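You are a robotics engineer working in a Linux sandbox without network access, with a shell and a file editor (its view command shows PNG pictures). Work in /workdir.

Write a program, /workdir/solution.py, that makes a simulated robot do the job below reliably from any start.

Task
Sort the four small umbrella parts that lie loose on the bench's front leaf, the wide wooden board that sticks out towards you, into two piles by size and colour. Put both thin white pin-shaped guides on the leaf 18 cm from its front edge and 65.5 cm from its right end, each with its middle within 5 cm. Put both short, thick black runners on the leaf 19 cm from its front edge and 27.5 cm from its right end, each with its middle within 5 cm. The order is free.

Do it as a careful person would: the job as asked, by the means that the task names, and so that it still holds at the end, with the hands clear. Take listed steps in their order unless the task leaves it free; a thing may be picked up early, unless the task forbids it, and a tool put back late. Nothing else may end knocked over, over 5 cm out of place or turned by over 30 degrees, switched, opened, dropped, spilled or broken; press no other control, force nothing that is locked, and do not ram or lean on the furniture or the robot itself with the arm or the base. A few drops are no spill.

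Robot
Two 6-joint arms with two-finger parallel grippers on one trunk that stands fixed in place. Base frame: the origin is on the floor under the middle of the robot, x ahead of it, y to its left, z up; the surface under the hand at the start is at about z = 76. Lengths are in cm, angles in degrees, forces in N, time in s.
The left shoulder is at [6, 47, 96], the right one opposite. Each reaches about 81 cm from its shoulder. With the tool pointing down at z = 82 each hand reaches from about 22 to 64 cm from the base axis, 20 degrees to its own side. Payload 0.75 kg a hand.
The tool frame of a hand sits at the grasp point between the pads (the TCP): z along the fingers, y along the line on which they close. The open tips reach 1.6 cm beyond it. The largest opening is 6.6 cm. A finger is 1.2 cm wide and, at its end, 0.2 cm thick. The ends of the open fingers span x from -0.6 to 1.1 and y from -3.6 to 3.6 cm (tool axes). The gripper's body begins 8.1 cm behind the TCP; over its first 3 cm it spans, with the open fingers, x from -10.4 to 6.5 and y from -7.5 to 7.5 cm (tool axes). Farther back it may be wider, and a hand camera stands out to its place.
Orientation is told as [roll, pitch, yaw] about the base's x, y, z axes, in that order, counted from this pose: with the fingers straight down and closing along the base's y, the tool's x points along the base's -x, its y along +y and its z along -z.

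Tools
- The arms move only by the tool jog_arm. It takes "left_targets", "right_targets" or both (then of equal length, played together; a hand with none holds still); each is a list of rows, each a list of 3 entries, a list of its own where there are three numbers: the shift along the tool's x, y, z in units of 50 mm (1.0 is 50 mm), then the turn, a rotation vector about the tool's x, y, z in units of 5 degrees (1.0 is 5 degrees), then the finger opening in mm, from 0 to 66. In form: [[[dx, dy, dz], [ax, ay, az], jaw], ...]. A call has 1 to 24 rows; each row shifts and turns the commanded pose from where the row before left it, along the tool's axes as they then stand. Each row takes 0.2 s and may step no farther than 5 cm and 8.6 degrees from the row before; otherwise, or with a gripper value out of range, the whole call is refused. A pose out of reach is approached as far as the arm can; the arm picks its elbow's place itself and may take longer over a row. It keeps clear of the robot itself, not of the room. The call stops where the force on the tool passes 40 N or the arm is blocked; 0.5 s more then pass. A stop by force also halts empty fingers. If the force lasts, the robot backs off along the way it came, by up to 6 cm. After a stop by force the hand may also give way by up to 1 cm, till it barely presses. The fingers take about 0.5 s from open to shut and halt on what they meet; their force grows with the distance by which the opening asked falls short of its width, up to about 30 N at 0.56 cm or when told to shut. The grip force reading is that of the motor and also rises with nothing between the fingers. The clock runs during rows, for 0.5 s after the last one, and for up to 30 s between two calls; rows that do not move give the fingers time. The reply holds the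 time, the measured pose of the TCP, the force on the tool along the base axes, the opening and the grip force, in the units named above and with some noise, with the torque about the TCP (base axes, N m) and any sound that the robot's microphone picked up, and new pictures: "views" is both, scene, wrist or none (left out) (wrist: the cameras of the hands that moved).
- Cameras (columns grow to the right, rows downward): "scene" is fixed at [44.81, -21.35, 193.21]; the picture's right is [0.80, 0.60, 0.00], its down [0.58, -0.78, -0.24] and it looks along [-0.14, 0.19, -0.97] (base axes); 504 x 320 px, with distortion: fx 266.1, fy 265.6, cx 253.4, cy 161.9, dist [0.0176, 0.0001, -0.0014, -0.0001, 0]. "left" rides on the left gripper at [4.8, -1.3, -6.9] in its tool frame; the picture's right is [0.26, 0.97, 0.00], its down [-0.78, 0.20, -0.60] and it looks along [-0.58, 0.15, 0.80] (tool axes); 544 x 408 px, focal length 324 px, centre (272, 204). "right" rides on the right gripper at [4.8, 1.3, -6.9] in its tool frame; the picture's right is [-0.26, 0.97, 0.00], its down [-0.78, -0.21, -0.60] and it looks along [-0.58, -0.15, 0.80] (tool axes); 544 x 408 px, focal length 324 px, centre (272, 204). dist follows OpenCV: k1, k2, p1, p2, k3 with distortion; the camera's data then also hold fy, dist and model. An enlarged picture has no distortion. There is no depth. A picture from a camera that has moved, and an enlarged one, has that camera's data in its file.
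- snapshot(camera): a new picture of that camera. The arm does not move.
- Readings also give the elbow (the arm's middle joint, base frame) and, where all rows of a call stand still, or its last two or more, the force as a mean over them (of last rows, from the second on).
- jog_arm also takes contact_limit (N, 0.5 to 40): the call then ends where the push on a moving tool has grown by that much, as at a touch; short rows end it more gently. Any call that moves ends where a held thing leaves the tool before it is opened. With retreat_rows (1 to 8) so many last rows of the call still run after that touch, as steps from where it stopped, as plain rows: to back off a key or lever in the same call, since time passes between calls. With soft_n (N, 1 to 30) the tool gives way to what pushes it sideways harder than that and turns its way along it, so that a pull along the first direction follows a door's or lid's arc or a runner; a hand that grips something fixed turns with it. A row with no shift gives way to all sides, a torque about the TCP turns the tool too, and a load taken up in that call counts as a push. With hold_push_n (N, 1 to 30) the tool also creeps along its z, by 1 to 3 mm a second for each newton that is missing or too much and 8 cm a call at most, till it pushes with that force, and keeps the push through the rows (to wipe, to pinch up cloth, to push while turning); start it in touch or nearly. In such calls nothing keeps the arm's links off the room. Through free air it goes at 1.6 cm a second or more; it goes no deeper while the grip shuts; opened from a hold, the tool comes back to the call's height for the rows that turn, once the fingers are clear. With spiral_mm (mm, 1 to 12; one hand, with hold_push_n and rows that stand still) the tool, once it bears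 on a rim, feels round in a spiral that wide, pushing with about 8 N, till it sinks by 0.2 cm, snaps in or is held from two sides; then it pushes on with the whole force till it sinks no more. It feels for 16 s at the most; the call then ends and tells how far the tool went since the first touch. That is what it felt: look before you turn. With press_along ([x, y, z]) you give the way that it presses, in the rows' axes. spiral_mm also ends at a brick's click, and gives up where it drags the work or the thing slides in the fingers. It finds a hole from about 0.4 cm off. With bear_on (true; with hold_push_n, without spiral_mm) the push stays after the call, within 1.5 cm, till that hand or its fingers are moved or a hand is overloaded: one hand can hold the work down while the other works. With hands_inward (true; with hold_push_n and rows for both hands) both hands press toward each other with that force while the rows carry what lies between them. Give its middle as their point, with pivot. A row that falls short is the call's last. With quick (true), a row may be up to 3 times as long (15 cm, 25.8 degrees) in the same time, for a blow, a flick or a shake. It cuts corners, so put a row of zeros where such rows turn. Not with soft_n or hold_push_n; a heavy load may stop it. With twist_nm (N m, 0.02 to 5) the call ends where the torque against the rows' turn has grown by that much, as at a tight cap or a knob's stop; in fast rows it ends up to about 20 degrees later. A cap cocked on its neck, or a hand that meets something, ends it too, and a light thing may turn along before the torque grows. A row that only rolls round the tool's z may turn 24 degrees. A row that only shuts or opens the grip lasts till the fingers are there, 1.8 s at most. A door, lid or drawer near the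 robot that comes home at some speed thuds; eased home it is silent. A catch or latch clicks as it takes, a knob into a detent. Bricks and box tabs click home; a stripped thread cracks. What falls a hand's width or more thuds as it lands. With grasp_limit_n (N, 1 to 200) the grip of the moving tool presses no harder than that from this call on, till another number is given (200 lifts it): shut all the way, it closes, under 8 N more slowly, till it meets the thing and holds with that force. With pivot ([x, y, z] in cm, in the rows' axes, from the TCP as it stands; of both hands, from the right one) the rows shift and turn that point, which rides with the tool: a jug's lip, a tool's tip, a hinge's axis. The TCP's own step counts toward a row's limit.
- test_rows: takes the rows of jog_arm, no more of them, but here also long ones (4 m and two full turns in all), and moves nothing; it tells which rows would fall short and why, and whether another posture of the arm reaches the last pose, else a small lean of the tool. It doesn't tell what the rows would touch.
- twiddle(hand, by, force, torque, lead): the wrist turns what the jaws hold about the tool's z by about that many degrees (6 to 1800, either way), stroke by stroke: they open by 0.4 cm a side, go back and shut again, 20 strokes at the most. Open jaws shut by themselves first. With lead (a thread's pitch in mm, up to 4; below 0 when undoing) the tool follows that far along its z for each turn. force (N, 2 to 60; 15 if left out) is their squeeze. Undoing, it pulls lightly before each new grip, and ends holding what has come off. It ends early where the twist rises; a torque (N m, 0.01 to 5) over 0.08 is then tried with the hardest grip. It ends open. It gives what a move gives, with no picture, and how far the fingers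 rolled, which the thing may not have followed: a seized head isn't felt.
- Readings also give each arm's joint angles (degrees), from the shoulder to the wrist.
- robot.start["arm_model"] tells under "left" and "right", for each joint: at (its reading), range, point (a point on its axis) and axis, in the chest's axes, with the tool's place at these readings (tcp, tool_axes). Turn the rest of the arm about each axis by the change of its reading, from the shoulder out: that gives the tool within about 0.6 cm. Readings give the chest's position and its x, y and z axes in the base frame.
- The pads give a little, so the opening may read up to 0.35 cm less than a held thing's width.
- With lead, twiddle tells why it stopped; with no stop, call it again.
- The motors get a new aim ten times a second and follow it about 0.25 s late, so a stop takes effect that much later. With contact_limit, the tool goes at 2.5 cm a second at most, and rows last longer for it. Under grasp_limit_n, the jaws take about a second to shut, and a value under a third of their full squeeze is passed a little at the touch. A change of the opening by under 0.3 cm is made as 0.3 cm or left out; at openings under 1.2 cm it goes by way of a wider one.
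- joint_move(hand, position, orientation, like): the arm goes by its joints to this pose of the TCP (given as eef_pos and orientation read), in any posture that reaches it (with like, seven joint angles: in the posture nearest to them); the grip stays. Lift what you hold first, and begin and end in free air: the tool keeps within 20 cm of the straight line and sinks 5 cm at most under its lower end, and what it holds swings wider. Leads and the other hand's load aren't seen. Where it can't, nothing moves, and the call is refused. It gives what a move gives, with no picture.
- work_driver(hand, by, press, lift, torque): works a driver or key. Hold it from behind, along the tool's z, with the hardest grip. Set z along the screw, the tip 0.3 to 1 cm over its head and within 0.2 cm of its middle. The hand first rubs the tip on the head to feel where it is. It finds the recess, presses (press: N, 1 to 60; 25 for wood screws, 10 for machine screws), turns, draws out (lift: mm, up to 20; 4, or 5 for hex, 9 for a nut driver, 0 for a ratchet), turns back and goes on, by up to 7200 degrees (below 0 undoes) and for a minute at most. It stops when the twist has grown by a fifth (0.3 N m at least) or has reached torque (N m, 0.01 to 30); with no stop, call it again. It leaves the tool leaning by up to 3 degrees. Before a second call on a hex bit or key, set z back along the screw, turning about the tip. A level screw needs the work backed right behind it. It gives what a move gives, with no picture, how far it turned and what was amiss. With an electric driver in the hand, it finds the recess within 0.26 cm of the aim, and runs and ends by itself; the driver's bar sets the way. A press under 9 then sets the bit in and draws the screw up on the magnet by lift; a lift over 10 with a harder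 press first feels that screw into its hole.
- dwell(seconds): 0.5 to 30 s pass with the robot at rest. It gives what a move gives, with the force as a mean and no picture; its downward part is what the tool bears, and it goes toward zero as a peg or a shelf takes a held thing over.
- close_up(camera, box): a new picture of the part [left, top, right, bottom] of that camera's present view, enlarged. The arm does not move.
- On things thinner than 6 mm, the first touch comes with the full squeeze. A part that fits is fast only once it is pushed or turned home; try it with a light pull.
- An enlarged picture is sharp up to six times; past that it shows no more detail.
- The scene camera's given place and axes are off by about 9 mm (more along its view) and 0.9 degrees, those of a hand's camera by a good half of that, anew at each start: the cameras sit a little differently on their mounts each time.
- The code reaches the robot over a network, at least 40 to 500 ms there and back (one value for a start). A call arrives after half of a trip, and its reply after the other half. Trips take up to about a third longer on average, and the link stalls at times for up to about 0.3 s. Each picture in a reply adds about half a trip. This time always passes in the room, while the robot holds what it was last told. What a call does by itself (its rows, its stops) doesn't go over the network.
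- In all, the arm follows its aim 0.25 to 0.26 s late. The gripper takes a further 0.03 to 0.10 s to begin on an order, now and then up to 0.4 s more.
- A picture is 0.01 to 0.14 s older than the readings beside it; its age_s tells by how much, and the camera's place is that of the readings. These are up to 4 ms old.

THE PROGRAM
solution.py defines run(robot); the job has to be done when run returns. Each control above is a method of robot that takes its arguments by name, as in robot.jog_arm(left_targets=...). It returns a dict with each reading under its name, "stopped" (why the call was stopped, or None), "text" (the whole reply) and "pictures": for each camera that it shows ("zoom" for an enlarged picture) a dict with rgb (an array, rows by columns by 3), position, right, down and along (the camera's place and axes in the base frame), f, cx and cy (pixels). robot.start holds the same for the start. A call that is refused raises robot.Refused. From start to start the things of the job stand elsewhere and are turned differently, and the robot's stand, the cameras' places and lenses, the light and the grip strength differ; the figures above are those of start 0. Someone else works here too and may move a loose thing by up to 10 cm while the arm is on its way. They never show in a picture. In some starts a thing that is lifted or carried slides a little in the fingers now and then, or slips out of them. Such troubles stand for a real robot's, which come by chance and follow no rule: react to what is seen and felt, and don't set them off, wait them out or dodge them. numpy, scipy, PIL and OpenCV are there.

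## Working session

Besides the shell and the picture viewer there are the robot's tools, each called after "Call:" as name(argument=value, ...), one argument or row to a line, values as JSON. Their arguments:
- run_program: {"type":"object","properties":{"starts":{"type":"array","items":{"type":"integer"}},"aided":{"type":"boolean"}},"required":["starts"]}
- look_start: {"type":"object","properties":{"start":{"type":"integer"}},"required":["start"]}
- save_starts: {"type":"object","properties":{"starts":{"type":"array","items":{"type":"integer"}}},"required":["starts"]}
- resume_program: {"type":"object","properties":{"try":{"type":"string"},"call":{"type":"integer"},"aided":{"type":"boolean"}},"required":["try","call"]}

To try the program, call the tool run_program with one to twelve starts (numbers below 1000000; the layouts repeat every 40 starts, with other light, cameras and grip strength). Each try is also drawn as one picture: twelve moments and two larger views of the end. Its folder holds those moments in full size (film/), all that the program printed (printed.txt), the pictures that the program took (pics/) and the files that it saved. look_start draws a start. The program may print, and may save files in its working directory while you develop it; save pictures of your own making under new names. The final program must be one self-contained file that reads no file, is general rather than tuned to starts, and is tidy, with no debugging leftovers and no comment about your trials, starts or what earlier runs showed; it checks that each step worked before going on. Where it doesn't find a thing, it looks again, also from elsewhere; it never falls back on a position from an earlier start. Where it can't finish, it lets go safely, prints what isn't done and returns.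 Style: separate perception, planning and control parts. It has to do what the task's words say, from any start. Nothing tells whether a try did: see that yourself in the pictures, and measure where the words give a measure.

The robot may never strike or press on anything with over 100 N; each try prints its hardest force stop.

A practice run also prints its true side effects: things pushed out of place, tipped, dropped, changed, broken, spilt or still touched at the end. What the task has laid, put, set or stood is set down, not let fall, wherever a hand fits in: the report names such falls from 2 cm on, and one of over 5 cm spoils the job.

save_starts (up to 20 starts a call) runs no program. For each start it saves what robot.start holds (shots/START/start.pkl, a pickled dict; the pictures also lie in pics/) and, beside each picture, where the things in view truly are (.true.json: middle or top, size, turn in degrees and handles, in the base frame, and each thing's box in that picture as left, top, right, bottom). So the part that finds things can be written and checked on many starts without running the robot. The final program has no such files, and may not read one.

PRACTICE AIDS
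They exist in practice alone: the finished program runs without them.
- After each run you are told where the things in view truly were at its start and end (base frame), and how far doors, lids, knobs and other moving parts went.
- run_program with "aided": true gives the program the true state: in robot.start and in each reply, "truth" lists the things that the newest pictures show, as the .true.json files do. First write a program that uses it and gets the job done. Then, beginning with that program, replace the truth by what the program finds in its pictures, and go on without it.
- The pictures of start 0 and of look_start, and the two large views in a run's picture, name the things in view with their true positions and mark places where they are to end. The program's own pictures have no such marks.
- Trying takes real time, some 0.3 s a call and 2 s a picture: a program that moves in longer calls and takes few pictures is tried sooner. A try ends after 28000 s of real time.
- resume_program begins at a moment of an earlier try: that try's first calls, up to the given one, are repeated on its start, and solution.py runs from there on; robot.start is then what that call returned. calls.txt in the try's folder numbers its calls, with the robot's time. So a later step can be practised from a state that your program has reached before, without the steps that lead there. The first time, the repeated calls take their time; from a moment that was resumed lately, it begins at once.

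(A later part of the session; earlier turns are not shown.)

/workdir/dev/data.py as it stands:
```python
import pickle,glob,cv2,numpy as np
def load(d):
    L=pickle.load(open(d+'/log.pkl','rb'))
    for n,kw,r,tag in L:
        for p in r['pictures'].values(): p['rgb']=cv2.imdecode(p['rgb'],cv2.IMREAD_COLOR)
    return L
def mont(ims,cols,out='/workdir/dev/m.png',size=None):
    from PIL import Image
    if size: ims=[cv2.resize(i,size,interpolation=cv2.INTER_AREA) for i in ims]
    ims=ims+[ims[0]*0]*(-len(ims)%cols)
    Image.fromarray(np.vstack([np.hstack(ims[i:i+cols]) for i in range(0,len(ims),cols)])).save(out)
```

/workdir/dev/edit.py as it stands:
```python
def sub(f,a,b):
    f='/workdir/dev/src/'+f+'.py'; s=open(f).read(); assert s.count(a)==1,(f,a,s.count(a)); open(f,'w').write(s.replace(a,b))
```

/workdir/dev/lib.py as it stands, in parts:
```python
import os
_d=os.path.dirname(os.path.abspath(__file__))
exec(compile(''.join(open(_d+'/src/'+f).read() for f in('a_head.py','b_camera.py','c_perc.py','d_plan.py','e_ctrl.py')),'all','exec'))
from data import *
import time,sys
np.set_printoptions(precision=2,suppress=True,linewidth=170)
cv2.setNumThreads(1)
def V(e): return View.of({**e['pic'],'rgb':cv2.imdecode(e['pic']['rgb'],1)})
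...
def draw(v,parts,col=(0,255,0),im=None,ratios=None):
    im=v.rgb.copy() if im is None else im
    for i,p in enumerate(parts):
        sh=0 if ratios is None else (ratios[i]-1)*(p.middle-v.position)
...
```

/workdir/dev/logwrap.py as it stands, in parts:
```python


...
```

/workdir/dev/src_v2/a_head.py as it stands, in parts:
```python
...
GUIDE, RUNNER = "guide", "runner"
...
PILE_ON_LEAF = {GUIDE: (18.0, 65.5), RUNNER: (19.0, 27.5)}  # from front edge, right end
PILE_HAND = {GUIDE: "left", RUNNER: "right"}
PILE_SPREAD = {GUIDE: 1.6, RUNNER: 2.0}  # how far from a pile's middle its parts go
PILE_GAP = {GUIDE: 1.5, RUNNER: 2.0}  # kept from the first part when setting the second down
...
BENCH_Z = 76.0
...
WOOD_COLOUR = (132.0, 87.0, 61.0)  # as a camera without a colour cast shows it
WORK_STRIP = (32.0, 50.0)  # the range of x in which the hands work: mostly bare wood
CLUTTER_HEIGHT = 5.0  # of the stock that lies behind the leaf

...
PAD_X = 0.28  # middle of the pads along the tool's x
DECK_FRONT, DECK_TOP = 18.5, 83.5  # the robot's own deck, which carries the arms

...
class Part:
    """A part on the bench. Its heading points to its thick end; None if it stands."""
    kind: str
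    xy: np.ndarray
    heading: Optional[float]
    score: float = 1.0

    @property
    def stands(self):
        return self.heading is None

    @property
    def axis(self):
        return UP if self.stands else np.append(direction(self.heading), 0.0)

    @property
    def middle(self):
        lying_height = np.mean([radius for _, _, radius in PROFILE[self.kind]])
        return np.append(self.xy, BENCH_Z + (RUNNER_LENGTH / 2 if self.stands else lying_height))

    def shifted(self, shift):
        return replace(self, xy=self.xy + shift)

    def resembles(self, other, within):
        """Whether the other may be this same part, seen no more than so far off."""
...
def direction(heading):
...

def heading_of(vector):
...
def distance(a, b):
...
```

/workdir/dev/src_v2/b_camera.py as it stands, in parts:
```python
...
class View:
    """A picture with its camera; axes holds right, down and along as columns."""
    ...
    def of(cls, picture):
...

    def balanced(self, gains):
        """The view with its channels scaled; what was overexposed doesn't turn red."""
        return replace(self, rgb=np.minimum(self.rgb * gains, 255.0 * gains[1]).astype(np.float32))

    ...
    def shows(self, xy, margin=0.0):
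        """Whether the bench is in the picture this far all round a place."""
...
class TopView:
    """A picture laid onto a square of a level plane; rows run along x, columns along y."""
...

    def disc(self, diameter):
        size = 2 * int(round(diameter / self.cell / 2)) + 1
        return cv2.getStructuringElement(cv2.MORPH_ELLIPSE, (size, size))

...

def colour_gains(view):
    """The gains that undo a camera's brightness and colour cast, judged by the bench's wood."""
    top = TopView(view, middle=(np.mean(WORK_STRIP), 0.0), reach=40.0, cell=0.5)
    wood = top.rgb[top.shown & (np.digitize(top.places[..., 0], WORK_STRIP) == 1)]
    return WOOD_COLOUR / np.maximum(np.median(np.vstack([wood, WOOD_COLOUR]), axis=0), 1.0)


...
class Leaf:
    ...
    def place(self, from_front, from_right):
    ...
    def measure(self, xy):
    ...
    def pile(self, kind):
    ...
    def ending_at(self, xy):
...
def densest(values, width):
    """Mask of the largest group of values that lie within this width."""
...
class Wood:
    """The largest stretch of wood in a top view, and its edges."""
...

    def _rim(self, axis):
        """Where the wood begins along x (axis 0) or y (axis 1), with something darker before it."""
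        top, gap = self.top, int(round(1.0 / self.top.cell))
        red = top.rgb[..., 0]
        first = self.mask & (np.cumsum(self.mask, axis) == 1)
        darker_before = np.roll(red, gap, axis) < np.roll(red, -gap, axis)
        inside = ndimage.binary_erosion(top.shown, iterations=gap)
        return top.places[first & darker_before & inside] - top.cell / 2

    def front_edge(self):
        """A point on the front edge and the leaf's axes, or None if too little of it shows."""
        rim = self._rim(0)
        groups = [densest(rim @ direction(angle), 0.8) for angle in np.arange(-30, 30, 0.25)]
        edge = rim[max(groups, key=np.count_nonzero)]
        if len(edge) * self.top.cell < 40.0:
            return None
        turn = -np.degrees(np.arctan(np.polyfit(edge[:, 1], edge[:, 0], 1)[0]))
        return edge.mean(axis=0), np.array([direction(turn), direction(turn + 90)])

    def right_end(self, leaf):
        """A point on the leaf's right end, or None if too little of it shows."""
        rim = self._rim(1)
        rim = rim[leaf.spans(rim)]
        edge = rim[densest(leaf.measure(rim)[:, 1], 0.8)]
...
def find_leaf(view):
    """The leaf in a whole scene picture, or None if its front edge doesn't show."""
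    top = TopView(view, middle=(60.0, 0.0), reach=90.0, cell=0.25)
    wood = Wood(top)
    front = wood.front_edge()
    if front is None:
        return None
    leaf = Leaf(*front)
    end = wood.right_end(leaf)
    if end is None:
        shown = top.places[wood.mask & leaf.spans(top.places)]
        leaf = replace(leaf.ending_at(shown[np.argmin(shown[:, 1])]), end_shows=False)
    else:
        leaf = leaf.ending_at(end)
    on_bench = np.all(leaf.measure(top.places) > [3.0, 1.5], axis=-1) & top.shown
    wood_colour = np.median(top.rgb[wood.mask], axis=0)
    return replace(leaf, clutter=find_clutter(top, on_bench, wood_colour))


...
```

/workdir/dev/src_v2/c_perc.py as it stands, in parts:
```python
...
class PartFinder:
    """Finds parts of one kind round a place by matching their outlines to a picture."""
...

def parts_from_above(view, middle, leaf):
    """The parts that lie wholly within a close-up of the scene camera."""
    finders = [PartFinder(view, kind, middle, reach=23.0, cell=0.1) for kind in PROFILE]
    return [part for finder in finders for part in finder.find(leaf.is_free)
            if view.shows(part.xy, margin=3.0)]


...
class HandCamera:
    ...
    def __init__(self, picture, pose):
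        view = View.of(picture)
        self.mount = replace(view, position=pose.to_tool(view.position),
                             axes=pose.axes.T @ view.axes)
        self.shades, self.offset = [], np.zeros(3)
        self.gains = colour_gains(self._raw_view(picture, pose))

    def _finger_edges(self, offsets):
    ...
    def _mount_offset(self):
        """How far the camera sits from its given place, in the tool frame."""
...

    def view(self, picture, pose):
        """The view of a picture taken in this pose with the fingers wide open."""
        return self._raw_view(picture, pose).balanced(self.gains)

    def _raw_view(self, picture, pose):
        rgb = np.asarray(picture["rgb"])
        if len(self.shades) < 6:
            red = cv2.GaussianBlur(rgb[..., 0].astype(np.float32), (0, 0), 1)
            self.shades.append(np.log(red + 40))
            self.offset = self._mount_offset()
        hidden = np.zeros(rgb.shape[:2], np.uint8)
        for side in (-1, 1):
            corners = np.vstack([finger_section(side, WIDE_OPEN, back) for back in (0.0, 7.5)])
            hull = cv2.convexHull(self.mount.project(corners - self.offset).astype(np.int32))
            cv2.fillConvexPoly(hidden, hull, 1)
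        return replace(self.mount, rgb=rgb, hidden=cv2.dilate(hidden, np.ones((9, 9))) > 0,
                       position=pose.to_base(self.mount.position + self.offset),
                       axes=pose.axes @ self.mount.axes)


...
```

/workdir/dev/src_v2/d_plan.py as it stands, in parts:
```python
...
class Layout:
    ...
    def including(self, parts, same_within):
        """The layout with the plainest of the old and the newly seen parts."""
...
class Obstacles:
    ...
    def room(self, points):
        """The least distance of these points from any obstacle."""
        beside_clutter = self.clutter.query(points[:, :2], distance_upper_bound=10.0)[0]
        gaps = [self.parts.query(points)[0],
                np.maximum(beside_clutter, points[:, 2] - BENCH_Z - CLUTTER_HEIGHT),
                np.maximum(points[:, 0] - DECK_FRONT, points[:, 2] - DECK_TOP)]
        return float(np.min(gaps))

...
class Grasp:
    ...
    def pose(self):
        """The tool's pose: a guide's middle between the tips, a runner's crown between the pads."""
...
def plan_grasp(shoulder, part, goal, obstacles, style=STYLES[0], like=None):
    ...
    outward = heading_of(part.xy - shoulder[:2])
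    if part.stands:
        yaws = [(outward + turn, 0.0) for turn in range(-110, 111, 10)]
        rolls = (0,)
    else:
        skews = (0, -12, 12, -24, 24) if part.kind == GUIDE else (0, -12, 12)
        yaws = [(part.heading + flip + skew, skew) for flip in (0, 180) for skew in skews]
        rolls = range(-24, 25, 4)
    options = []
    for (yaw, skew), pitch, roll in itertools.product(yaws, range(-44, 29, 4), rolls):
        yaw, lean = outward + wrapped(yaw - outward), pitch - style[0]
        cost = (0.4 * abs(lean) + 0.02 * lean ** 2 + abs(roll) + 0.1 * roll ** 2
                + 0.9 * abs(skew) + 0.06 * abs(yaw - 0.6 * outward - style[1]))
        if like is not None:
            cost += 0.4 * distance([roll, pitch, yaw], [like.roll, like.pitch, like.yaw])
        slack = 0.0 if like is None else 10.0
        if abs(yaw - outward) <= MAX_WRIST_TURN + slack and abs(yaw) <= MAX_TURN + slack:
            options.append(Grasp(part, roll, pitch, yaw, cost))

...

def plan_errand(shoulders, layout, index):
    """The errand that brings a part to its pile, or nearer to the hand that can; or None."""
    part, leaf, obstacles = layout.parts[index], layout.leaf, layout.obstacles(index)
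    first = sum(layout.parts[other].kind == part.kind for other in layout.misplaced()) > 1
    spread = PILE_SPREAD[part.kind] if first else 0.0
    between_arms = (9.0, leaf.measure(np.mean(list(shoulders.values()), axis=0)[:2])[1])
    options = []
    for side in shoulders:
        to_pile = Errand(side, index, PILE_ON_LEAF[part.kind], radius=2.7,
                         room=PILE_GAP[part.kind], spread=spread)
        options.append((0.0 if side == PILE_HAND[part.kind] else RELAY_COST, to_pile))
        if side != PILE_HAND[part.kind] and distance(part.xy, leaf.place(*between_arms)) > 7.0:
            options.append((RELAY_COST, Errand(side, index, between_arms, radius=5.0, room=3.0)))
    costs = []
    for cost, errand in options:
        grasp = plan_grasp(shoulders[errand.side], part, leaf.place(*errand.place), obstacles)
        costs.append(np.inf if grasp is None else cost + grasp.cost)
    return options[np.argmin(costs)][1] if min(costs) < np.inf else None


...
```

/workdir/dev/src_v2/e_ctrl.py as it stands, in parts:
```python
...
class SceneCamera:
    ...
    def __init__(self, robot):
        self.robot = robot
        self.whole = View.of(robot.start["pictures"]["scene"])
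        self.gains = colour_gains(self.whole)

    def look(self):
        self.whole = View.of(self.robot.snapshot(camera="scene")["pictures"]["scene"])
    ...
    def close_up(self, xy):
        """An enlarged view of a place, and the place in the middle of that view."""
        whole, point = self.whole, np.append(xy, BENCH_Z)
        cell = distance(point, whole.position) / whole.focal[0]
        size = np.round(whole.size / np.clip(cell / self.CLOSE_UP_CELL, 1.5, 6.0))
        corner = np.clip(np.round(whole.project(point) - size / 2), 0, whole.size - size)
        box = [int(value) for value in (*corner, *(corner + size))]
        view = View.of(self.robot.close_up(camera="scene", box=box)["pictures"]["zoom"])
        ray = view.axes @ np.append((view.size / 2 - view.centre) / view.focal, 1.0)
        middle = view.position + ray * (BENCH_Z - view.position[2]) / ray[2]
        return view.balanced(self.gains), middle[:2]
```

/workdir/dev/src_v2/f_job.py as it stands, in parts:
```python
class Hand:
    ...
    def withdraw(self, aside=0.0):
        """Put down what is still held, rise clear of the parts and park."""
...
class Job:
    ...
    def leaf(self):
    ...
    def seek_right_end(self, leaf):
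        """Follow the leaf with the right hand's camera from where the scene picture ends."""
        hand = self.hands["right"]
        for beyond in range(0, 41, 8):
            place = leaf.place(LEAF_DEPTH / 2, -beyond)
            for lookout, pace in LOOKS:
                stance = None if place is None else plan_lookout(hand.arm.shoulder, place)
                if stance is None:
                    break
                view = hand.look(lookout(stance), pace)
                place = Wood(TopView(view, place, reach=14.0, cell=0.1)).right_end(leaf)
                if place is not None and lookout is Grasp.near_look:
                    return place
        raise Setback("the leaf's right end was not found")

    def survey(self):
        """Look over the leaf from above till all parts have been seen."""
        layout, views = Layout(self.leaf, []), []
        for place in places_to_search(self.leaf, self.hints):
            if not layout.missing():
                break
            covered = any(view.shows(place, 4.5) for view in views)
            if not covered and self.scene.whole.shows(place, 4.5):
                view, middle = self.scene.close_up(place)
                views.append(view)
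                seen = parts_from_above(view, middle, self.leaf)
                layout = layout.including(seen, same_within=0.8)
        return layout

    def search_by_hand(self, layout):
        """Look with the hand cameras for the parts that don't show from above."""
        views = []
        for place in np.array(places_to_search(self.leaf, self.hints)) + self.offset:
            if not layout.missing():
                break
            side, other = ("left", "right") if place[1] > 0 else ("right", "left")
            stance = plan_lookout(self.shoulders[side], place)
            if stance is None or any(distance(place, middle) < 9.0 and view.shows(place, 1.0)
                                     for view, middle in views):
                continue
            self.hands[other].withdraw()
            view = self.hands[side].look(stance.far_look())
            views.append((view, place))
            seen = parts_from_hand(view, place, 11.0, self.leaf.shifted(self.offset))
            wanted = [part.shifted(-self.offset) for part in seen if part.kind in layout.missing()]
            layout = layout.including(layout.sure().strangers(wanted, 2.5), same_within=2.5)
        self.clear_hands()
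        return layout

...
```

```bash
cd /workdir/dev; cat edit.py; cat > e4.py <<'E'
from edit import sub
sub('a_head','''PILE_HAND = {GUIDE: "left", RUNNER: "right"}
''','')
sub('a_head','''WORK_STRIP = (32.0, 50.0)  # the range of x in which the hands work: mostly bare wood
''','')
sub('a_head','''DECK_FRONT, DECK_TOP = 18.5, 83.5  # the robot's own deck, which carries the arms''',
'''DECK_CORNER = (18.5, 65.0, 83.5)  # of the robot's own deck, which carries the arms''')
sub('b_camera','''    def balanced(self, gains):
        """The view with its channels scaled; what was overexposed doesn't turn red."""
''','''    @property
    def middle(self):
        """The place on the bench that shows in the middle of the picture."""
        ray = self.axes @ np.append((self.size / 2 - self.centre) / self.focal, 1.0)
        return self.position[:2] + ray[:2] * (BENCH_Z - self.position[2]) / ray[2]

    def balanced(self, gains):
        """The view with its channels scaled; what was overexposed doesn't turn red."""
        gains = np.ones(3) if gains is None else gains
''')
sub('b_camera','''    def disc(self, diameter):''','''    def read(self, layer, places):
        return ndimage.map_coordinates(layer, (places - self.origin).T / self.cell, order=0)

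    def disc(self, diameter):''')
sub('b_camera','''def colour_gains(view):
    """The gains that undo a camera's brightness and colour cast, judged by the bench's wood."""
    top = TopView(view, middle=(np.mean(WORK_STRIP), 0.0), reach=40.0, cell=0.5)
    wood = top.rgb[top.shown & (np.digitize(top.places[..., 0], WORK_STRIP) == 1)]
    return WOOD_COLOUR / np.maximum(np.median(np.vstack([wood, WOOD_COLOUR]), axis=0), 1.0)
''','''def colour_gains(rgb):
    """The gains that undo a camera's brightness and colour cast; None if little wood shows.

    Under any cast, the wood is what looks much warmer than the grey robot and floor.
    """
    pixels = cv2.blur(rgb.astype(np.float32), (3, 3)).reshape(-1, 3)
    warmth = np.log((pixels[:, 0] + 5.0) / (pixels[:, 2] + 5.0))
    wood = warmth > np.percentile(warmth, 17) + 0.45
    if wood.mean() < 0.08:
        return None
    return WOOD_COLOUR / np.maximum(np.median(pixels[wood], axis=0), 1.0)
''')
sub('b_camera','''    def _rim(self, axis):
        """Where the wood begins along x (axis 0) or y (axis 1), with something darker before it."""
        top, gap = self.top, int(round(1.0 / self.top.cell))
        red = top.rgb[..., 0]
        first = self.mask & (np.cumsum(self.mask, axis) == 1)
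        darker_before = np.roll(red, gap, axis) < np.roll(red, -gap, axis)
        inside = ndimage.binary_erosion(top.shown, iterations=gap)
        return top.places[first & darker_before & inside] - top.cell / 2

    def front_edge(self):
        """A point on the front edge and the leaf's axes, or None if too little of it shows."""
        rim = self._rim(0)
        groups = [densest(rim @ direction(angle), 0.8) for angle in np.arange(-30, 30, 0.25)]
        edge = rim[max(groups, key=np.count_nonzero)]
        if len(edge) * self.top.cell < 40.0:
            return None
        turn = -np.degrees(np.arctan(np.polyfit(edge[:, 1], edge[:, 0], 1)[0]))
        return edge.mean(axis=0), np.array([direction(turn), direction(turn + 90)])

    def right_end(self, leaf):
        """A point on the leaf's right end, or None if too little of it shows."""
        rim = self._rim(1)
''','''    def _rim(self, heading):
        """Where the wood begins along a heading, with something darker before it."""
        top, way = self.top, direction(heading)
        places = top.places[self.mask]
        places = places[np.argsort(places @ way)]
        lanes = np.round((places - top.origin) @ direction(heading + 90) / top.cell)
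        rim = places[np.unique(lanes, return_index=True)[1]]
        before, after = (top.read(top.rgb[..., 0], rim + step) for step in (-way, way))
        inside = ndimage.binary_erosion(top.shown, top.disc(2.0))
        return rim[(before < after) & top.read(inside, rim)] - way * top.cell / 2

    def _straight_edge(self, heading):
        """The longest straight stretch of rim that lies about across this heading, ahead."""
        rim = self._rim(heading)
        ranges = [rim @ direction(heading + turn) for turn in np.arange(-20, 20, 0.25)]
        return rim[max((densest(ahead, 0.8) & (ahead > 0) for ahead in ranges), key=np.sum)]

    def front_edge(self):
        """A point on the front edge and the leaf's axes, or None if too little of it shows.

        It is the longest straight edge that faces the robot, however that stands.
        """
        edge = max(map(self._straight_edge, range(-90, 91, 30)), key=len)
        if len(edge) * self.top.cell < 40.0:
            return None
        middle = edge.mean(axis=0)
        across = np.linalg.svd(edge - middle, full_matrices=False)[2][1]
        heading = heading_of(across * (across @ middle))
        return middle, np.array([direction(heading), direction(heading + 90)])

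    def right_end(self, leaf):
        """A point on the leaf's right end, or None if too little of it shows."""
        rim = self._rim(heading_of(leaf.axes[1]))
''')
sub('b_camera','''    top = TopView(view, middle=(60.0, 0.0), reach=90.0, cell=0.25)''','''    top = TopView(view, view.middle, reach=90.0, cell=0.25)''')
sub('b_camera','''        leaf = replace(leaf.ending_at(shown[np.argmin(shown[:, 1])]), end_shows=False)''',
'''        leaf = replace(leaf.ending_at(shown[np.argmin(shown @ leaf.axes[1])]), end_shows=False)''')
sub('c_perc','''        self.shades, self.offset = [], np.zeros(3)
        self.gains = colour_gains(self._raw_view(picture, pose))
''','''        self.shades, self.offset, self.gains = [], np.zeros(3), None
        self._calibrate(view.rgb)
''')
sub('c_perc','''    def view(self, picture, pose):
        """The view of a picture taken in this pose with the fingers wide open."""
        return self._raw_view(picture, pose).balanced(self.gains)

    def _raw_view(self, picture, pose):
        rgb = np.asarray(picture["rgb"])
        if len(self.shades) < 6:
            red = cv2.GaussianBlur(rgb[..., 0].astype(np.float32), (0, 0), 1)
            self.shades.append(np.log(red + 40))
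            self.offset = self._mount_offset()
''','''    def _calibrate(self, rgb):
        """Learn from the first few pictures that have the wood behind the fingers."""
        gains = colour_gains(rgb)
        if gains is None or len(self.shades) >= 6:
            return
        if self.gains is None:
            self.gains = gains
        red = cv2.GaussianBlur(rgb[..., 0].astype(np.float32), (0, 0), 1)
        self.shades.append(np.log(red + 40))
        self.offset = self._mount_offset()

    def view(self, picture, pose):
        """The view of a picture taken in this pose with the fingers wide open."""
        rgb = np.asarray(picture["rgb"])
        self._calibrate(rgb)
''')
sub('c_perc','''                       axes=pose.axes @ self.mount.axes)
''','''                       axes=pose.axes @ self.mount.axes).balanced(self.gains)
''')
sub('d_plan','''np.maximum(points[:, 0] - DECK_FRONT, points[:, 2] - DECK_TOP)]''','''np.max(np.abs(points) - DECK_CORNER, axis=1)]''')
sub('d_plan','''def plan_errand(shoulders, layout, index):''','''def nearer_side(shoulders, place):
    return min(shoulders, key=lambda side: distance(shoulders[side][:2], place))


def plan_errand(shoulders, layout, index):''')
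sub('d_plan','''    options = []
    for side in shoulders:
''','''    pile_side = nearer_side(shoulders, leaf.pile(part.kind))
    options = []
    for side in shoulders:
''')
sub('d_plan','''0.0 if side == PILE_HAND[part.kind] else''','''0.0 if side == pile_side else''')
sub('d_plan','''if side != PILE_HAND[part.kind] and''','''if side != pile_side and''')
sub('e_ctrl','''        self.gains = colour_gains(self.whole)

    def look''','''        self.gains = colour_gains(self.whole.rgb)

    def look''')
sub('e_ctrl','''        self.gains = colour_gains(self.whole)
        return''','''        self.gains = colour_gains(self.whole.rgb)
        return''')
sub('e_ctrl','''        """An enlarged view of a place, and the place in the middle of that view."""''','''        """An enlarged view of a place."""''')
sub('e_ctrl','''        view = View.of(self.robot.close_up(camera="scene", box=box)["pictures"]["zoom"])
        ray = view.axes @ np.append((view.size / 2 - view.centre) / view.focal, 1.0)
        middle = view.position + ray * (BENCH_Z - view.position[2]) / ray[2]
        return view.balanced(self.gains), middle[:2]
''','''        picture = self.robot.close_up(camera="scene", box=box)["pictures"]["zoom"]
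        return View.of(picture).balanced(self.gains)
''')
sub('c_perc','''def parts_from_above(view, middle, leaf):''','''def parts_from_above(view, leaf):''')
sub('c_perc','''PartFinder(view, kind, middle, reach=23.0''','''PartFinder(view, kind, view.middle, reach=23.0''')
sub('f_job','''                view, middle = self.scene.close_up(place)
                views.append(view)
                seen = parts_from_above(view, middle, self.leaf)
                layout = layout.including(seen, same_within=0.8)
''','''                views.append(self.scene.close_up(place))
                layout = layout.including(parts_from_above(views[-1], self.leaf), same_within=0.8)
''')
sub('f_job','''        """Follow the leaf with the right hand's camera from where the scene picture ends."""
        hand = self.hands["right"]
''','''        """Follow the leaf with a hand's camera from where the scene picture ends."""
        hand = self.hands[nearer_side(self.shoulders, leaf.corner)]
''')
sub('f_job','''            side, other = ("left", "right") if place[1] > 0 else ("right", "left")
''','''            side = nearer_side(self.shoulders, place)
''')
sub('f_job','''            self.hands[other].withdraw()
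''','''            self.hands["left" if side == "right" else "right"].withdraw()
''')
E
python e4.py
cat > ev11.py <<'E'
from lib import *
import json
from multiprocessing import Pool
OLD={}
exec(compile(''.join(open('src_v2/'+f).read() for f in('a_head.py','b_camera.py')),'old','exec'),OLD)
ids=sorted(int(os.path.basename(d)) for d in glob.glob('../shots/*'))
def goals(s):
    T=[json.load(open(f)) for f in sum([glob.glob(f'../shots/{s%40+40*k}/pics/*.true.json') for k in range(5)],[])]; T=sum([t if isinstance(t,list) else t['things'] for t in T],[])
    t=[t for t in T if 'leaf' in t['name']][0]; c=np.array((t.get('top') or t.get('centre'))[:2]); h=t['yaw']+90; A=np.array([direction(h),direction(h+90)])
    return c+np.array([4,3])@A,c+np.array([5,-35])@A
def f(s):
    st=pickle.load(open(f'../shots/{s}/start.pkl','rb')); v=View.of(st['pictures']['scene']); g=colour_gains(v.rgb); v=v.balanced(g)
    G,Rr=goals(s); t=time.time(); leaf=find_leaf(v); t=time.time()-t
    o=OLD['View'].of(st['pictures']['scene']); old=OLD['find_leaf'](o.balanced(OLD['colour_gains'](o)))
    row=[s]
    for l in(leaf,old): row+=[0,99,99,0] if l is None else [l.end_shows,distance(l.pile(GUIDE),G),distance(l.pile(RUNNER),Rr),len(l.clutter)/400]
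    return row+[99 if old is None or leaf is None else distance(old.pile(GUIDE),leaf.pile(GUIDE)),distance(v.middle,(G+Rr)/2),t]
if __name__=='__main__':
    R=np.array(Pool(2).map(f,ids)); print(len(R),'\n',np.percentile(R[:,1:],[0,50,90,100],axis=0)); print(R[(R[:,1]==0)|(R[:,2:4].max(1)>4.5)|(R[:,9]>.4)])
E
time python ev11.py
```

```text
def sub(f,a,b):
    f='/workdir/dev/src/'+f+'.py'; s=open(f).read(); assert s.count(a)==1,(f,a,s.count(a)); open(f,'w').write(s.replace(a,b))
210 
 [[  0.     0.02   0.15   0.     0.     0.05   0.21   0.     0.     7.25   0.17]
 [  1.     1.71   1.87  22.65   1.     1.82   1.88  20.1    0.09  18.28   0.34]
 [  1.    58.93  57.61  42.81   1.    63.63  62.98  37.97  10.85  25.5    0.39]
 [  1.   100.68 100.25  58.71   1.   134.89 134.57  61.1  148.86  32.89   0.45]]
[[  1.     0.    60.23  59.    10.7    0.    60.2   58.97  10.63   0.05  18.77   0.35]
 [  3.     0.    63.24  62.87   2.8    0.    63.19  62.87   2.73   0.08  15.96   0.33]
 [ 13.     0.    59.8   58.79  23.37   0.    59.81  58.84  19.28   0.11  18.89   0.33]
 [ 21.     0.    99.    99.     0.     0.    99.    99.     0.    99.    21.58   0.18]
 [ 22.     0.    62.09  61.51  22.03   0.    63.54  62.92  21.44   4.02  25.64   0.35]
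 [ 29.     0.    61.96  61.18  22.64   0.    63.81  62.94  20.11   4.5   19.48   0.34]
 [ 30.     1.     1.62   1.51  44.18   0.    99.    99.     0.    99.    14.21   0.39]
 [ 32.     1.     3.1    2.95  38.28   1.     2.02   1.78  38.89   2.62   7.91   0.34]
 [ 43.     0.    59.85  59.15  13.25   0.    59.95  59.24  11.67   0.3   20.37   0.33]
 [ 53.     0.    60.27  59.97  29.38   0.    65.    64.7   23.34   9.75  18.22   0.35]
 [ 55.     0.    57.71  57.47  16.89   0.    57.52  57.28  16.53   0.6   17.48   0.33]
 [ 58.     0.    55.9   55.06  17.65   0.    55.85  55.17  15.6    0.07  23.1    0.32]
 [ 70.     1.     1.1    1.58  15.29   0.    99.    99.     0.    99.    23.29   0.32]
 [ 80.     0.    59.56  59.25  20.57   1.     2.87   2.88  42.    61.04  19.63   0.34]
 [ 81.     0.    59.78  59.12  23.89   1.   134.89 134.57   1.71 148.86  20.69   0.33]
 [ 91.     0.    60.23  60.54  36.99   0.    71.29  71.29  30.87  20.75  18.83   0.34]
 [ 93.     0.    99.    99.     0.     0.    99.    99.     0.    99.    18.48   0.18]
 [110.     1.     1.97   2.01  25.01   0.    99.    99.     0.    99.    17.32   0.39]
 [123.     0.    60.07  59.32  16.35   0.    60.03  59.28  16.89   0.1   18.25   0.34]
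 [133.     0.    60.27  59.27  18.75   0.    60.23  59.18  16.55   0.15  18.66   0.34]
 [138.     0.    62.75  62.13  18.96   0.    65.81  65.29  18.59   6.57  21.1    0.36]
 [150.     1.     1.55   1.29  27.73   0.    99.    99.     0.    99.    22.57   0.37]
 [170.     0.    99.    99.     0.     1.     2.37   2.31  35.11  99.    18.58   0.23]
 [178.     0.    99.    99.     0.     1.     2.25   1.11  26.79  99.    12.24   0.23]
 [190.     1.     4.04   3.72  28.16   0.    99.    99.     0.    99.    24.07   0.37]
 [205.     1.     5.86   5.8   44.5    1.     5.83   5.8   39.29   0.15  24.17   0.39]
 [209.     1.     1.2    0.88  38.2    1.     0.61   0.72  34.92   0.85  14.62   0.38]
 [230.     1.     0.89   0.83  42.19   0.    99.    99.     0.    99.    11.56   0.35]
 [243.     1.   100.68 100.25   3.81   1.   100.33  99.91   1.85   0.36  19.94   0.31]
 [245.     0.    99.    99.     0.     1.     1.34   1.35  36.49  99.    20.9    0.17]
 [253.     0.    56.9   56.05  22.52   1.   132.36 131.95   3.08 141.76  19.57   0.32]
 [270.     1.     2.48   2.5   35.81   0.    99.    99.     0.    99.    19.95   0.39]
 [281.     0.    63.61  63.06  11.54   0.    63.61  63.27  11.6    0.03  16.6    0.32]
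 [291.     0.    56.74  55.95  10.75   1.   101.28 100.8    0.38  96.85  26.73   0.37]
 [293.     1.     4.8    4.87  36.76   1.     4.67   4.74  30.66   0.14  20.82   0.41]
 [294.     1.    61.64  61.61   3.77   1.    61.63  61.61   3.69   0.09  17.89   0.29]
 [310.     1.     0.69   0.64  20.52   0.    99.    99.     0.    99.    17.68   0.37]
 [338.     0.    58.86  57.37   1.08   0.    58.82  57.35   1.1    0.09  24.6    0.35]
 [350.     1.     1.48   1.47  11.     0.    99.    99.     0.    99.    15.16   0.32]
 [390.     1.     0.22   0.22  31.67   0.    99.    99.     0.    99.    12.88   0.38]
 [430.     1.     5.     5.29  37.18   0.    99.    99.     0.    99.    20.64   0.41]]
real	0m56.781s
user	1m43.049s
sys	0m5.318s
```

```bash
cd /workdir/dev; cat > v1.py <<'E'
from lib import *
ims=[]
for s in map(int,sys.argv[1:]):
    st=pickle.load(open(f'../shots/{s}/start.pkl','rb')); v=View.of(st['pictures']['scene']); g=colour_gains(v.rgb); v=v.balanced(g)
    top=TopView(v,v.middle,90,.25); w=Wood(top); im=np.clip(top.rgb,0,255).astype('u1').copy(); im[w.mask&~ndimage.binary_erosion(w.mask)]=(255,255,0)
    L=[]
    for h in range(-90,91,30):
        e=w._straight_edge(h); L.append(len(e)//4)
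        for p in e: cv2.circle(im,tuple(int(a) for a in ((p-top.origin)/.25)[::-1]),1,(0,255,0))
    print(s,g,L); ims.append(im)
mont(ims,3,size=(500,500))
E
python v1.py 80 170 178 245 32 430
```

```text
80 [1.05 1.09 1.13] [0, 12, 10, 42, 21, 20, 4]
170 [0.95 1.01 0.98] [0, 7, 13, 39, 10, 5, 3]
178 [0.82 0.85 0.83] [0, 5, 12, 36, 12, 4, 7]
245 [0.81 0.91 0.97] [0, 0, 5, 12, 22, 35, 9]
32 [1.37 1.42 1.52] [0, 2, 6, 109, 15, 5, 0]
430 [1.15 1.23 1.28] [0, 0, 0, 5, 98, 97, 4]
```

View /workdir/dev/m.png

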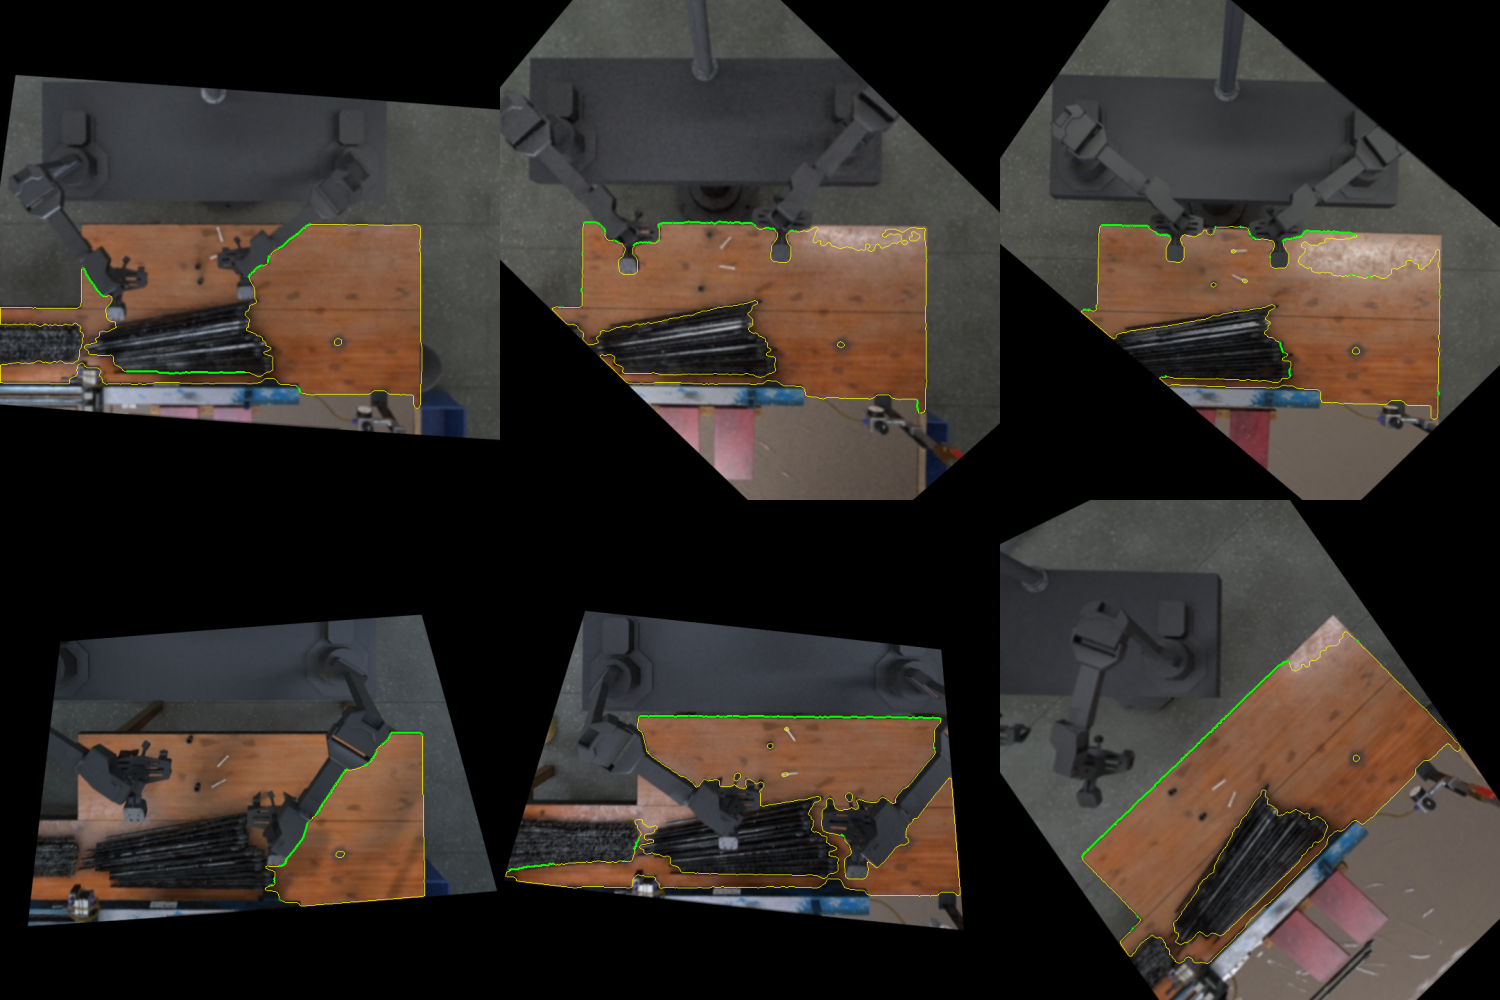

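```bash
cd /workdir/dev; cat > ev13.py <<'E'
from ev11 import *
from PIL import Image
seen={}
for d in sorted(glob.glob('../runs/0*_start*')):
    s=int(d.split('start')[1]); f=sorted(glob.glob(d+'/pics/*_scene.png'))
    if len(f)>1 and int(d[8:11])>=8: seen[s]=f[1]
def f2(s):
    p=json.load(open(seen[s][:-3]+'json')); p['rgb']=np.array(Image.open(seen[s]).convert('RGB'))
    v=View.of(p); v=v.balanced(colour_gains(v.rgb)); G,Rr=goals(s); leaf=find_leaf(v)
    o=OLD['View'].of(p); old=OLD['find_leaf'](o.balanced(OLD['colour_gains'](o)))
    row=[s]
    for l in(leaf,old): row+=[0,99,99,0] if l is None else [l.end_shows,distance(l.pile(GUIDE),G),distance(l.pile(RUNNER),Rr),len(l.clutter)/400]
    w=Wood(TopView(v,v.middle,90,.25)); L=[len(w._straight_edge(h))/4 for h in range(-90,91,30)]
    m=leaf.measure(w._rim(heading_of(leaf.axes[1])))
    return row+[99 if old is None or leaf is None else distance(old.pile(GUIDE),leaf.pile(GUIDE)),*sorted(L)[-2:],(abs(m[:,1])<.4).sum()/4]
if __name__=='__main__':
    R=np.array(Pool(2).map(f2,sorted(seen))); print(len(R),'\n',np.percentile(R[:,1:],[0,10,50,90,100],axis=0)); print(R[(R[:,1]==0)|(R[:,2:4].max(1)>4.5)|(R[:,9]>.3)|(R[:,11]<70)|(R[:,12]<10)])
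E
time python ev13.py
```

```text
63 
 [[  1.     0.05   0.18   5.12   0.     0.18   0.25   0.     0.01   6.75  58.5   17.  ]
 [  1.     0.67   0.68  10.84   1.     0.65   0.65  10.06   0.02   7.75  85.25  29.75]
 [  1.     1.56   1.59  32.62   1.     1.58   1.64  26.67   0.06  10.   104.5   31.  ]
 [  1.     2.62   2.76  45.51   1.     2.82   2.84  39.88   0.17  13.45 119.7   34.75]
 [  1.     5.88   5.82  67.86   1.    99.    99.    57.8   99.   110.25 124.    37.  ]]
[[ 24.     1.     1.56   1.44  35.29   1.     1.46   1.49  28.18   0.42  11.5   61.25  31.25]
 [ 30.     1.     1.62   1.51  44.23   0.    99.    99.     0.    99.   110.25 110.5   29.75]
 [205.     1.     5.88   5.82  42.39   1.     5.85   5.81  35.57   0.19  12.75 100.75  30.25]
 [293.     1.     5.32   4.97  36.09   1.     5.23   4.87  28.38   0.09  17.5   58.5   30.  ]]
real	0m28.405s
user	0m52.049s
sys	0m2.350s
```

```bash
cd /workdir/dev; cat debug.py; cat build.sh; ./build.sh debug.py logwrap.py; python -m pyflakes ../solution.py 2>/dev/null | head
```

```text
# ---- development only: short trace ----
_pu=Hand.pick_up
def _pick(self,g):
    z=_pu(self,g); print(' ',g.part.kind[0],self.arm.side[0],g.part.xy.round(1),'rpy %d %d %d c%.0f s%.2f z%.1f w%.2f'%(g.roll,g.pitch,g.yaw,g.cost,g.part.score,z,self.arm.opening)); return z
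Hand.pick_up=_pick
SNAP=False
_sj=Arm.set_jaw
def _set(self,j):
    if j==0 and SNAP: self.robot.snapshot(camera=self.side)
    _sj(self,j)
Arm.set_jaw=_set
#!/bin/bash
cd /workdir/dev; cat src/a_head.py src/b_camera.py src/c_perc.py src/d_plan.py src/e_ctrl.py src/f_job.py "$@" > ../solution.py; python -m py_compile ../solution.py && wc -l ../solution.py
1522 ../solution.py
```

Call:
run_program(
  starts=[30,70,190,430],
)

```text
start 30: the program ran to its end; ended at 182 s after 72 calls; force stops 0; side effects: none; picture: runs/028_start30/film.png
truly, at the start (base frame, cm): white spring guide middle [53.5, 65.0, 76.4], turned 158.0 degrees; bench front leaf top [40.3, 65.8, 76.0], turned -45.0 degrees; black runner middle [59.5, 55.1, 77.6], turned 6.0 degrees; white spring guide middle [48.4, 60.3, 76.4], turned 128.0 degrees; black runner middle [50.8, 44.3, 77.6], turned -7.0 degrees
truly, at the end (base frame, cm): white spring guide middle [42.2, 69.6, 76.4], turned -157.0 degrees; bench front leaf top [40.3, 65.8, 76.0], turned -45.0 degrees; black runner middle [69.4, 44.1, 77.6], turned -9.0 degrees; black runner middle [67.0, 47.0, 77.6], turned -37.0 degrees
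  r l [59.4 55.5] rpy 0 -24 9 c26 s0.98 z0.1 w1.95
  r l [50.9 44.8] rpy 0 -24 -2 c26 s0.99 z0.0 w1.99
  g l [48.4 60.2] rpy 0 0 -46 c4 s0.91 z-0.0 w0.35
  g l [53.5 64.9] rpy 0 0 -16 c2 s0.90 z-0.0 w0.35
Done: a guide is 2.0 cm from its place.
Done: a guide is 1.6 cm from its place.
Done: a runner is 2.7 cm from its place.
Done: a runner is 1.2 cm from its place.

start 70: the program ran to its end; ended at 189 s after 74 calls; force stops 0; side effects: none; picture: runs/028_start70/film.png
truly, at the start (base frame, cm): white spring guide middle [53.5, 65.0, 76.4], turned 158.0 degrees; bench front leaf top [40.3, 65.8, 76.0], turned -45.0 degrees; black runner middle [59.5, 55.1, 77.6], turned 6.0 degrees; white spring guide middle [48.4, 60.3, 76.4], turned 128.0 degrees; black runner middle [50.8, 44.3, 77.6], turned -7.0 degrees; umbrella shaft middle [71.0, 61.8, 76.7], turned -35.0 degrees
truly, at the end (base frame, cm): white spring guide middle [42.2, 69.0, 76.4], turned -158.0 degrees; bench front leaf top [40.3, 65.8, 76.0], turned -45.0 degrees; black runner middle [69.3, 43.6, 77.6], turned -9.0 degrees; white spring guide middle [40.8, 72.2, 76.4], turned -158.0 degrees; black runner middle [66.8, 46.4, 77.6], turned -36.0 degrees
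  r l [59.6 55.6] rpy 0 -24 9 c26 s0.99 z-0.1 w1.94
  r l [50.9 44.8] rpy 0 -24 -2 c26 s0.99 z0.1 w1.94
  g l [48.4 60.3] rpy 0 0 -46 c4 s0.91 z0.0 w0.38
  g l [53.6 64.9] rpy 0 0 -16 c2 s0.92 z-0.0 w0.38
Done: a guide is 1.5 cm from its place.
Done: a guide is 2.0 cm from its place.
Done: a runner is 1.0 cm from its place.
Done: a runner is 2.8 cm from its place.

start 190: the program ran to its end; ended at 202 s after 75 calls; force stops 0; side effects: none; picture: runs/028_start190/film.png
truly, at the start (base frame, cm): white spring guide middle [53.5, 65.0, 76.4], turned 158.0 degrees; bench front leaf top [40.3, 65.8, 76.0], turned -45.0 degrees; black runner middle [59.5, 55.1, 77.6], turned 6.0 degrees; white spring guide middle [48.4, 60.3, 76.4], turned 128.0 degrees; black runner middle [50.8, 44.3, 77.6], turned -7.0 degrees; umbrella shaft middle [71.0, 61.8, 76.7], turned -35.0 degrees; umbrella shaft middle [75.0, 60.9, 77.8], turned -33.0 degrees; umbrella shaft middle [75.2, 61.1, 76.7], turned -36.0 degrees
truly, at the end (base frame, cm): white spring guide middle [42.7, 68.8, 76.4], turned -157.0 degrees; bench front leaf top [40.3, 65.8, 76.0], turned -45.0 degrees; black runner middle [69.6, 43.0, 77.6], turned -10.0 degrees; white spring guide middle [40.6, 71.4, 76.4], turned -157.0 degrees; black runner middle [66.8, 45.6, 77.6], turned -22.0 degrees
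  r l [59.3 55.5] rpy 0 -24 9 c27 s0.97 z0.0 w1.98
  r l [50.9 44.6] rpy 0 -24 -3 c28 s0.98 z0.1 w1.95
  g l [48.4 60.2] rpy 0 0 -45 c4 s0.84 z0.0 w0.36
  g l [53.7 64.9] rpy 0 0 -15 c2 s0.85 z0.0 w0.36
Done: a guide is 1.8 cm from its place.
Done: a guide is 1.6 cm from its place.
Done: a runner is 2.5 cm from its place.
Done: a runner is 1.6 cm from its place.

start 430: the program ran to its end; ended at 190 s after 78 calls; force stops 0; side effects: none; picture: runs/028_start430/film.png
truly, at the start (base frame, cm): bench front leaf top [40.3, 65.8, 76.0], turned -45.0 degrees; black runner middle [59.5, 55.1, 77.6], turned 6.0 degrees; white spring guide middle [48.4, 60.3, 76.4], turned 128.0 degrees; black runner middle [50.8, 44.3, 77.6], turned -7.0 degrees
truly, at the end (base frame, cm): white spring guide middle [42.5, 68.0, 76.4], turned -173.0 degrees; bench front leaf top [40.3, 65.8, 76.0], turned -45.0 degrees; black runner middle [69.8, 42.4, 77.6], turned -8.0 degrees; black runner middle [67.0, 44.9, 77.6], turned -37.0 degrees
  r l [59.7 55.6] rpy 0 -24 9 c30 s0.98 z0.1 w1.96
  r l [51.  44.8] rpy 0 -28 -2 c30 s0.99 z0.2 w1.96
  g l [48.5 60.2] rpy 0 0 -46 c4 s0.90 z0.0 w0.38
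  g l [53.6 64.9] rpy 0 0 -16 c2 s0.90 z-0.0 w0.38
Done: a guide is 1.8 cm from its place.
Done: a guide is 1.8 cm from its place.
Done: a runner is 2.6 cm from its place.
Done: a runner is 1.6 cm from its place.
```

View /workdir/runs/028_start430/film.png

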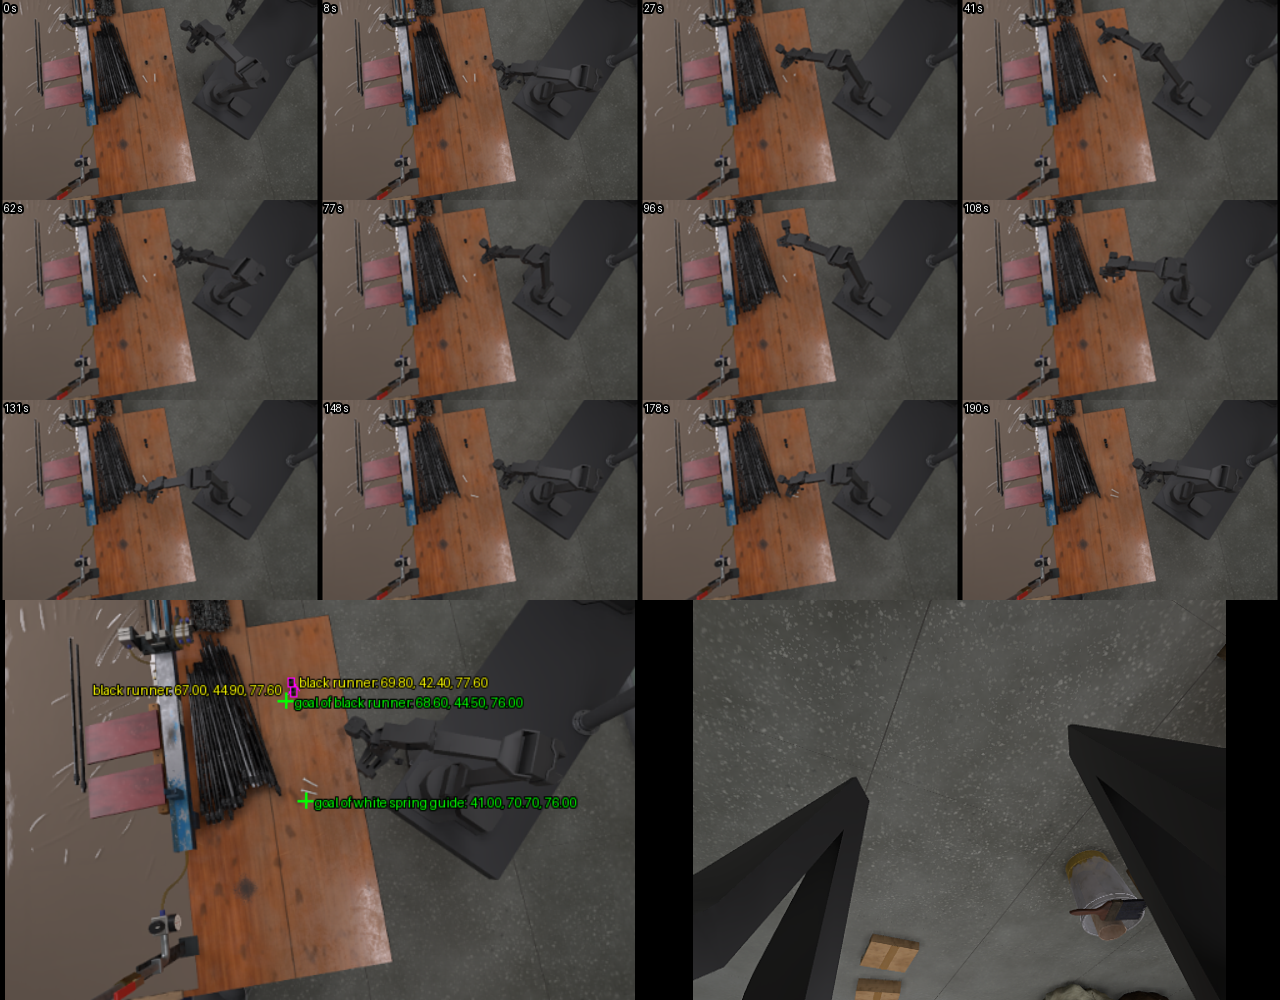

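```bash
cd /workdir/dev; cat res.py; cat last.py; cat fallback.py; cat modes.py
```

```text
from lib import *
for d in sys.argv[1:]:
    L=pickle.load(open(d+'/log.pkl','rb')); F=[]
    for n,kw,r,tag in L:
        if n=='jog_arm':
            s='left' if 'left_targets' in kw else 'right'; F.append((round(float(np.linalg.norm(r[s+'_force']))),tag.split('/')[-3]+'/'+tag.split('/')[-2]))
    print(d,sorted(F)[::-1][:2],sum(n=='close_up' for n,*_ in L))
import sys,glob,cv2,numpy as np
from data import mont
ims=[]
for d in sys.argv[1:]:
    for f in sorted(glob.glob(d+'/pics/*zoom.png'))[-2:]:
        im=cv2.resize(cv2.imread(f)[...,::-1],(378,250),interpolation=cv2.INTER_AREA); cv2.putText(im,d.split('start')[1],(3,16),0,.6,(0,255,0)); ims.append(im)
mont(ims,4)


# ---- development only: force the fallback paths ----
def _force(mode):
    global find_leaf, parts_from_above, plan_release
    print('MODE',mode)
    if 'C' in mode:
        fl=find_leaf
        def cut(view):
            leaf=fl(view); hid=np.zeros(view.rgb.shape[:2],'u1')
            poly=view.project([np.append(leaf.place(a,b),76) for a,b in((-30,12),(70,12),(70,-40),(-30,-40))])
            cv2.fillConvexPoly(hid,poly.astype('i4'),1); L=fl(replace(view,hidden=hid>0)); print('corner',leaf.corner,L.corner,L.end_shows); return L
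        find_leaf=cut
        se=Job.seek_right_end
        def seek(s,l): p=se(s,l); print('end by hand',p); return p
        Job.seek_right_end=seek
    if 'D' in mode or 'E' in mode:
        pa=parts_from_above
        parts_from_above=lambda v,m,l:[p for p in pa(v,m,l) if (p.kind==RUNNER or distance(p.xy,l.pile(GUIDE))<5 if 'D' in mode else p.kind==GUIDE)]
    if 'B' in mode:
        re=Job.run_errand; n=[0]
        def errand(s,e,style,wary):
            n[0]+=1
            if n[0]%2:
                sh=[9,3,1.8,6,2.5,4][n[0]//2%6]*direction(n[0]*77+(180 if 'b' in mode else 0)); print('fake',sh.round(1)); s.layout.parts[e.index]=s.layout.parts[e.index].shifted(sh)
            re(s,e,style,wary)
        Job.run_errand=errand
    if 'G' in mode:
        pr=plan_release; seen={}
        def rel(sh,g,m,e,o):
            r=pr(sh,g,m,e,o); k=g.part.kind
            if k not in seen: seen[k]=r.part.xy
            elif seen[k] is not None: r=replace(r,part=replace(r.part,xy=seen[k])); seen[k]=None; print('onto the other')
            return r
        plan_release=rel
_run0=run
def run(robot):
    _force(MODES[tuple(np.round(robot.start['pictures']['scene']['position']).astype(int)[:2])]); _run0(robot)
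import sys,pickle,numpy as np
M={}
for a in sys.argv[1:]:
    s,m=a.split(':'); M[tuple(int(v) for v in np.round(pickle.load(open(f'../shots/{s}/start.pkl','rb'))['pictures']['scene']['position'])[:2])]=m
print('MODES=',M)
```

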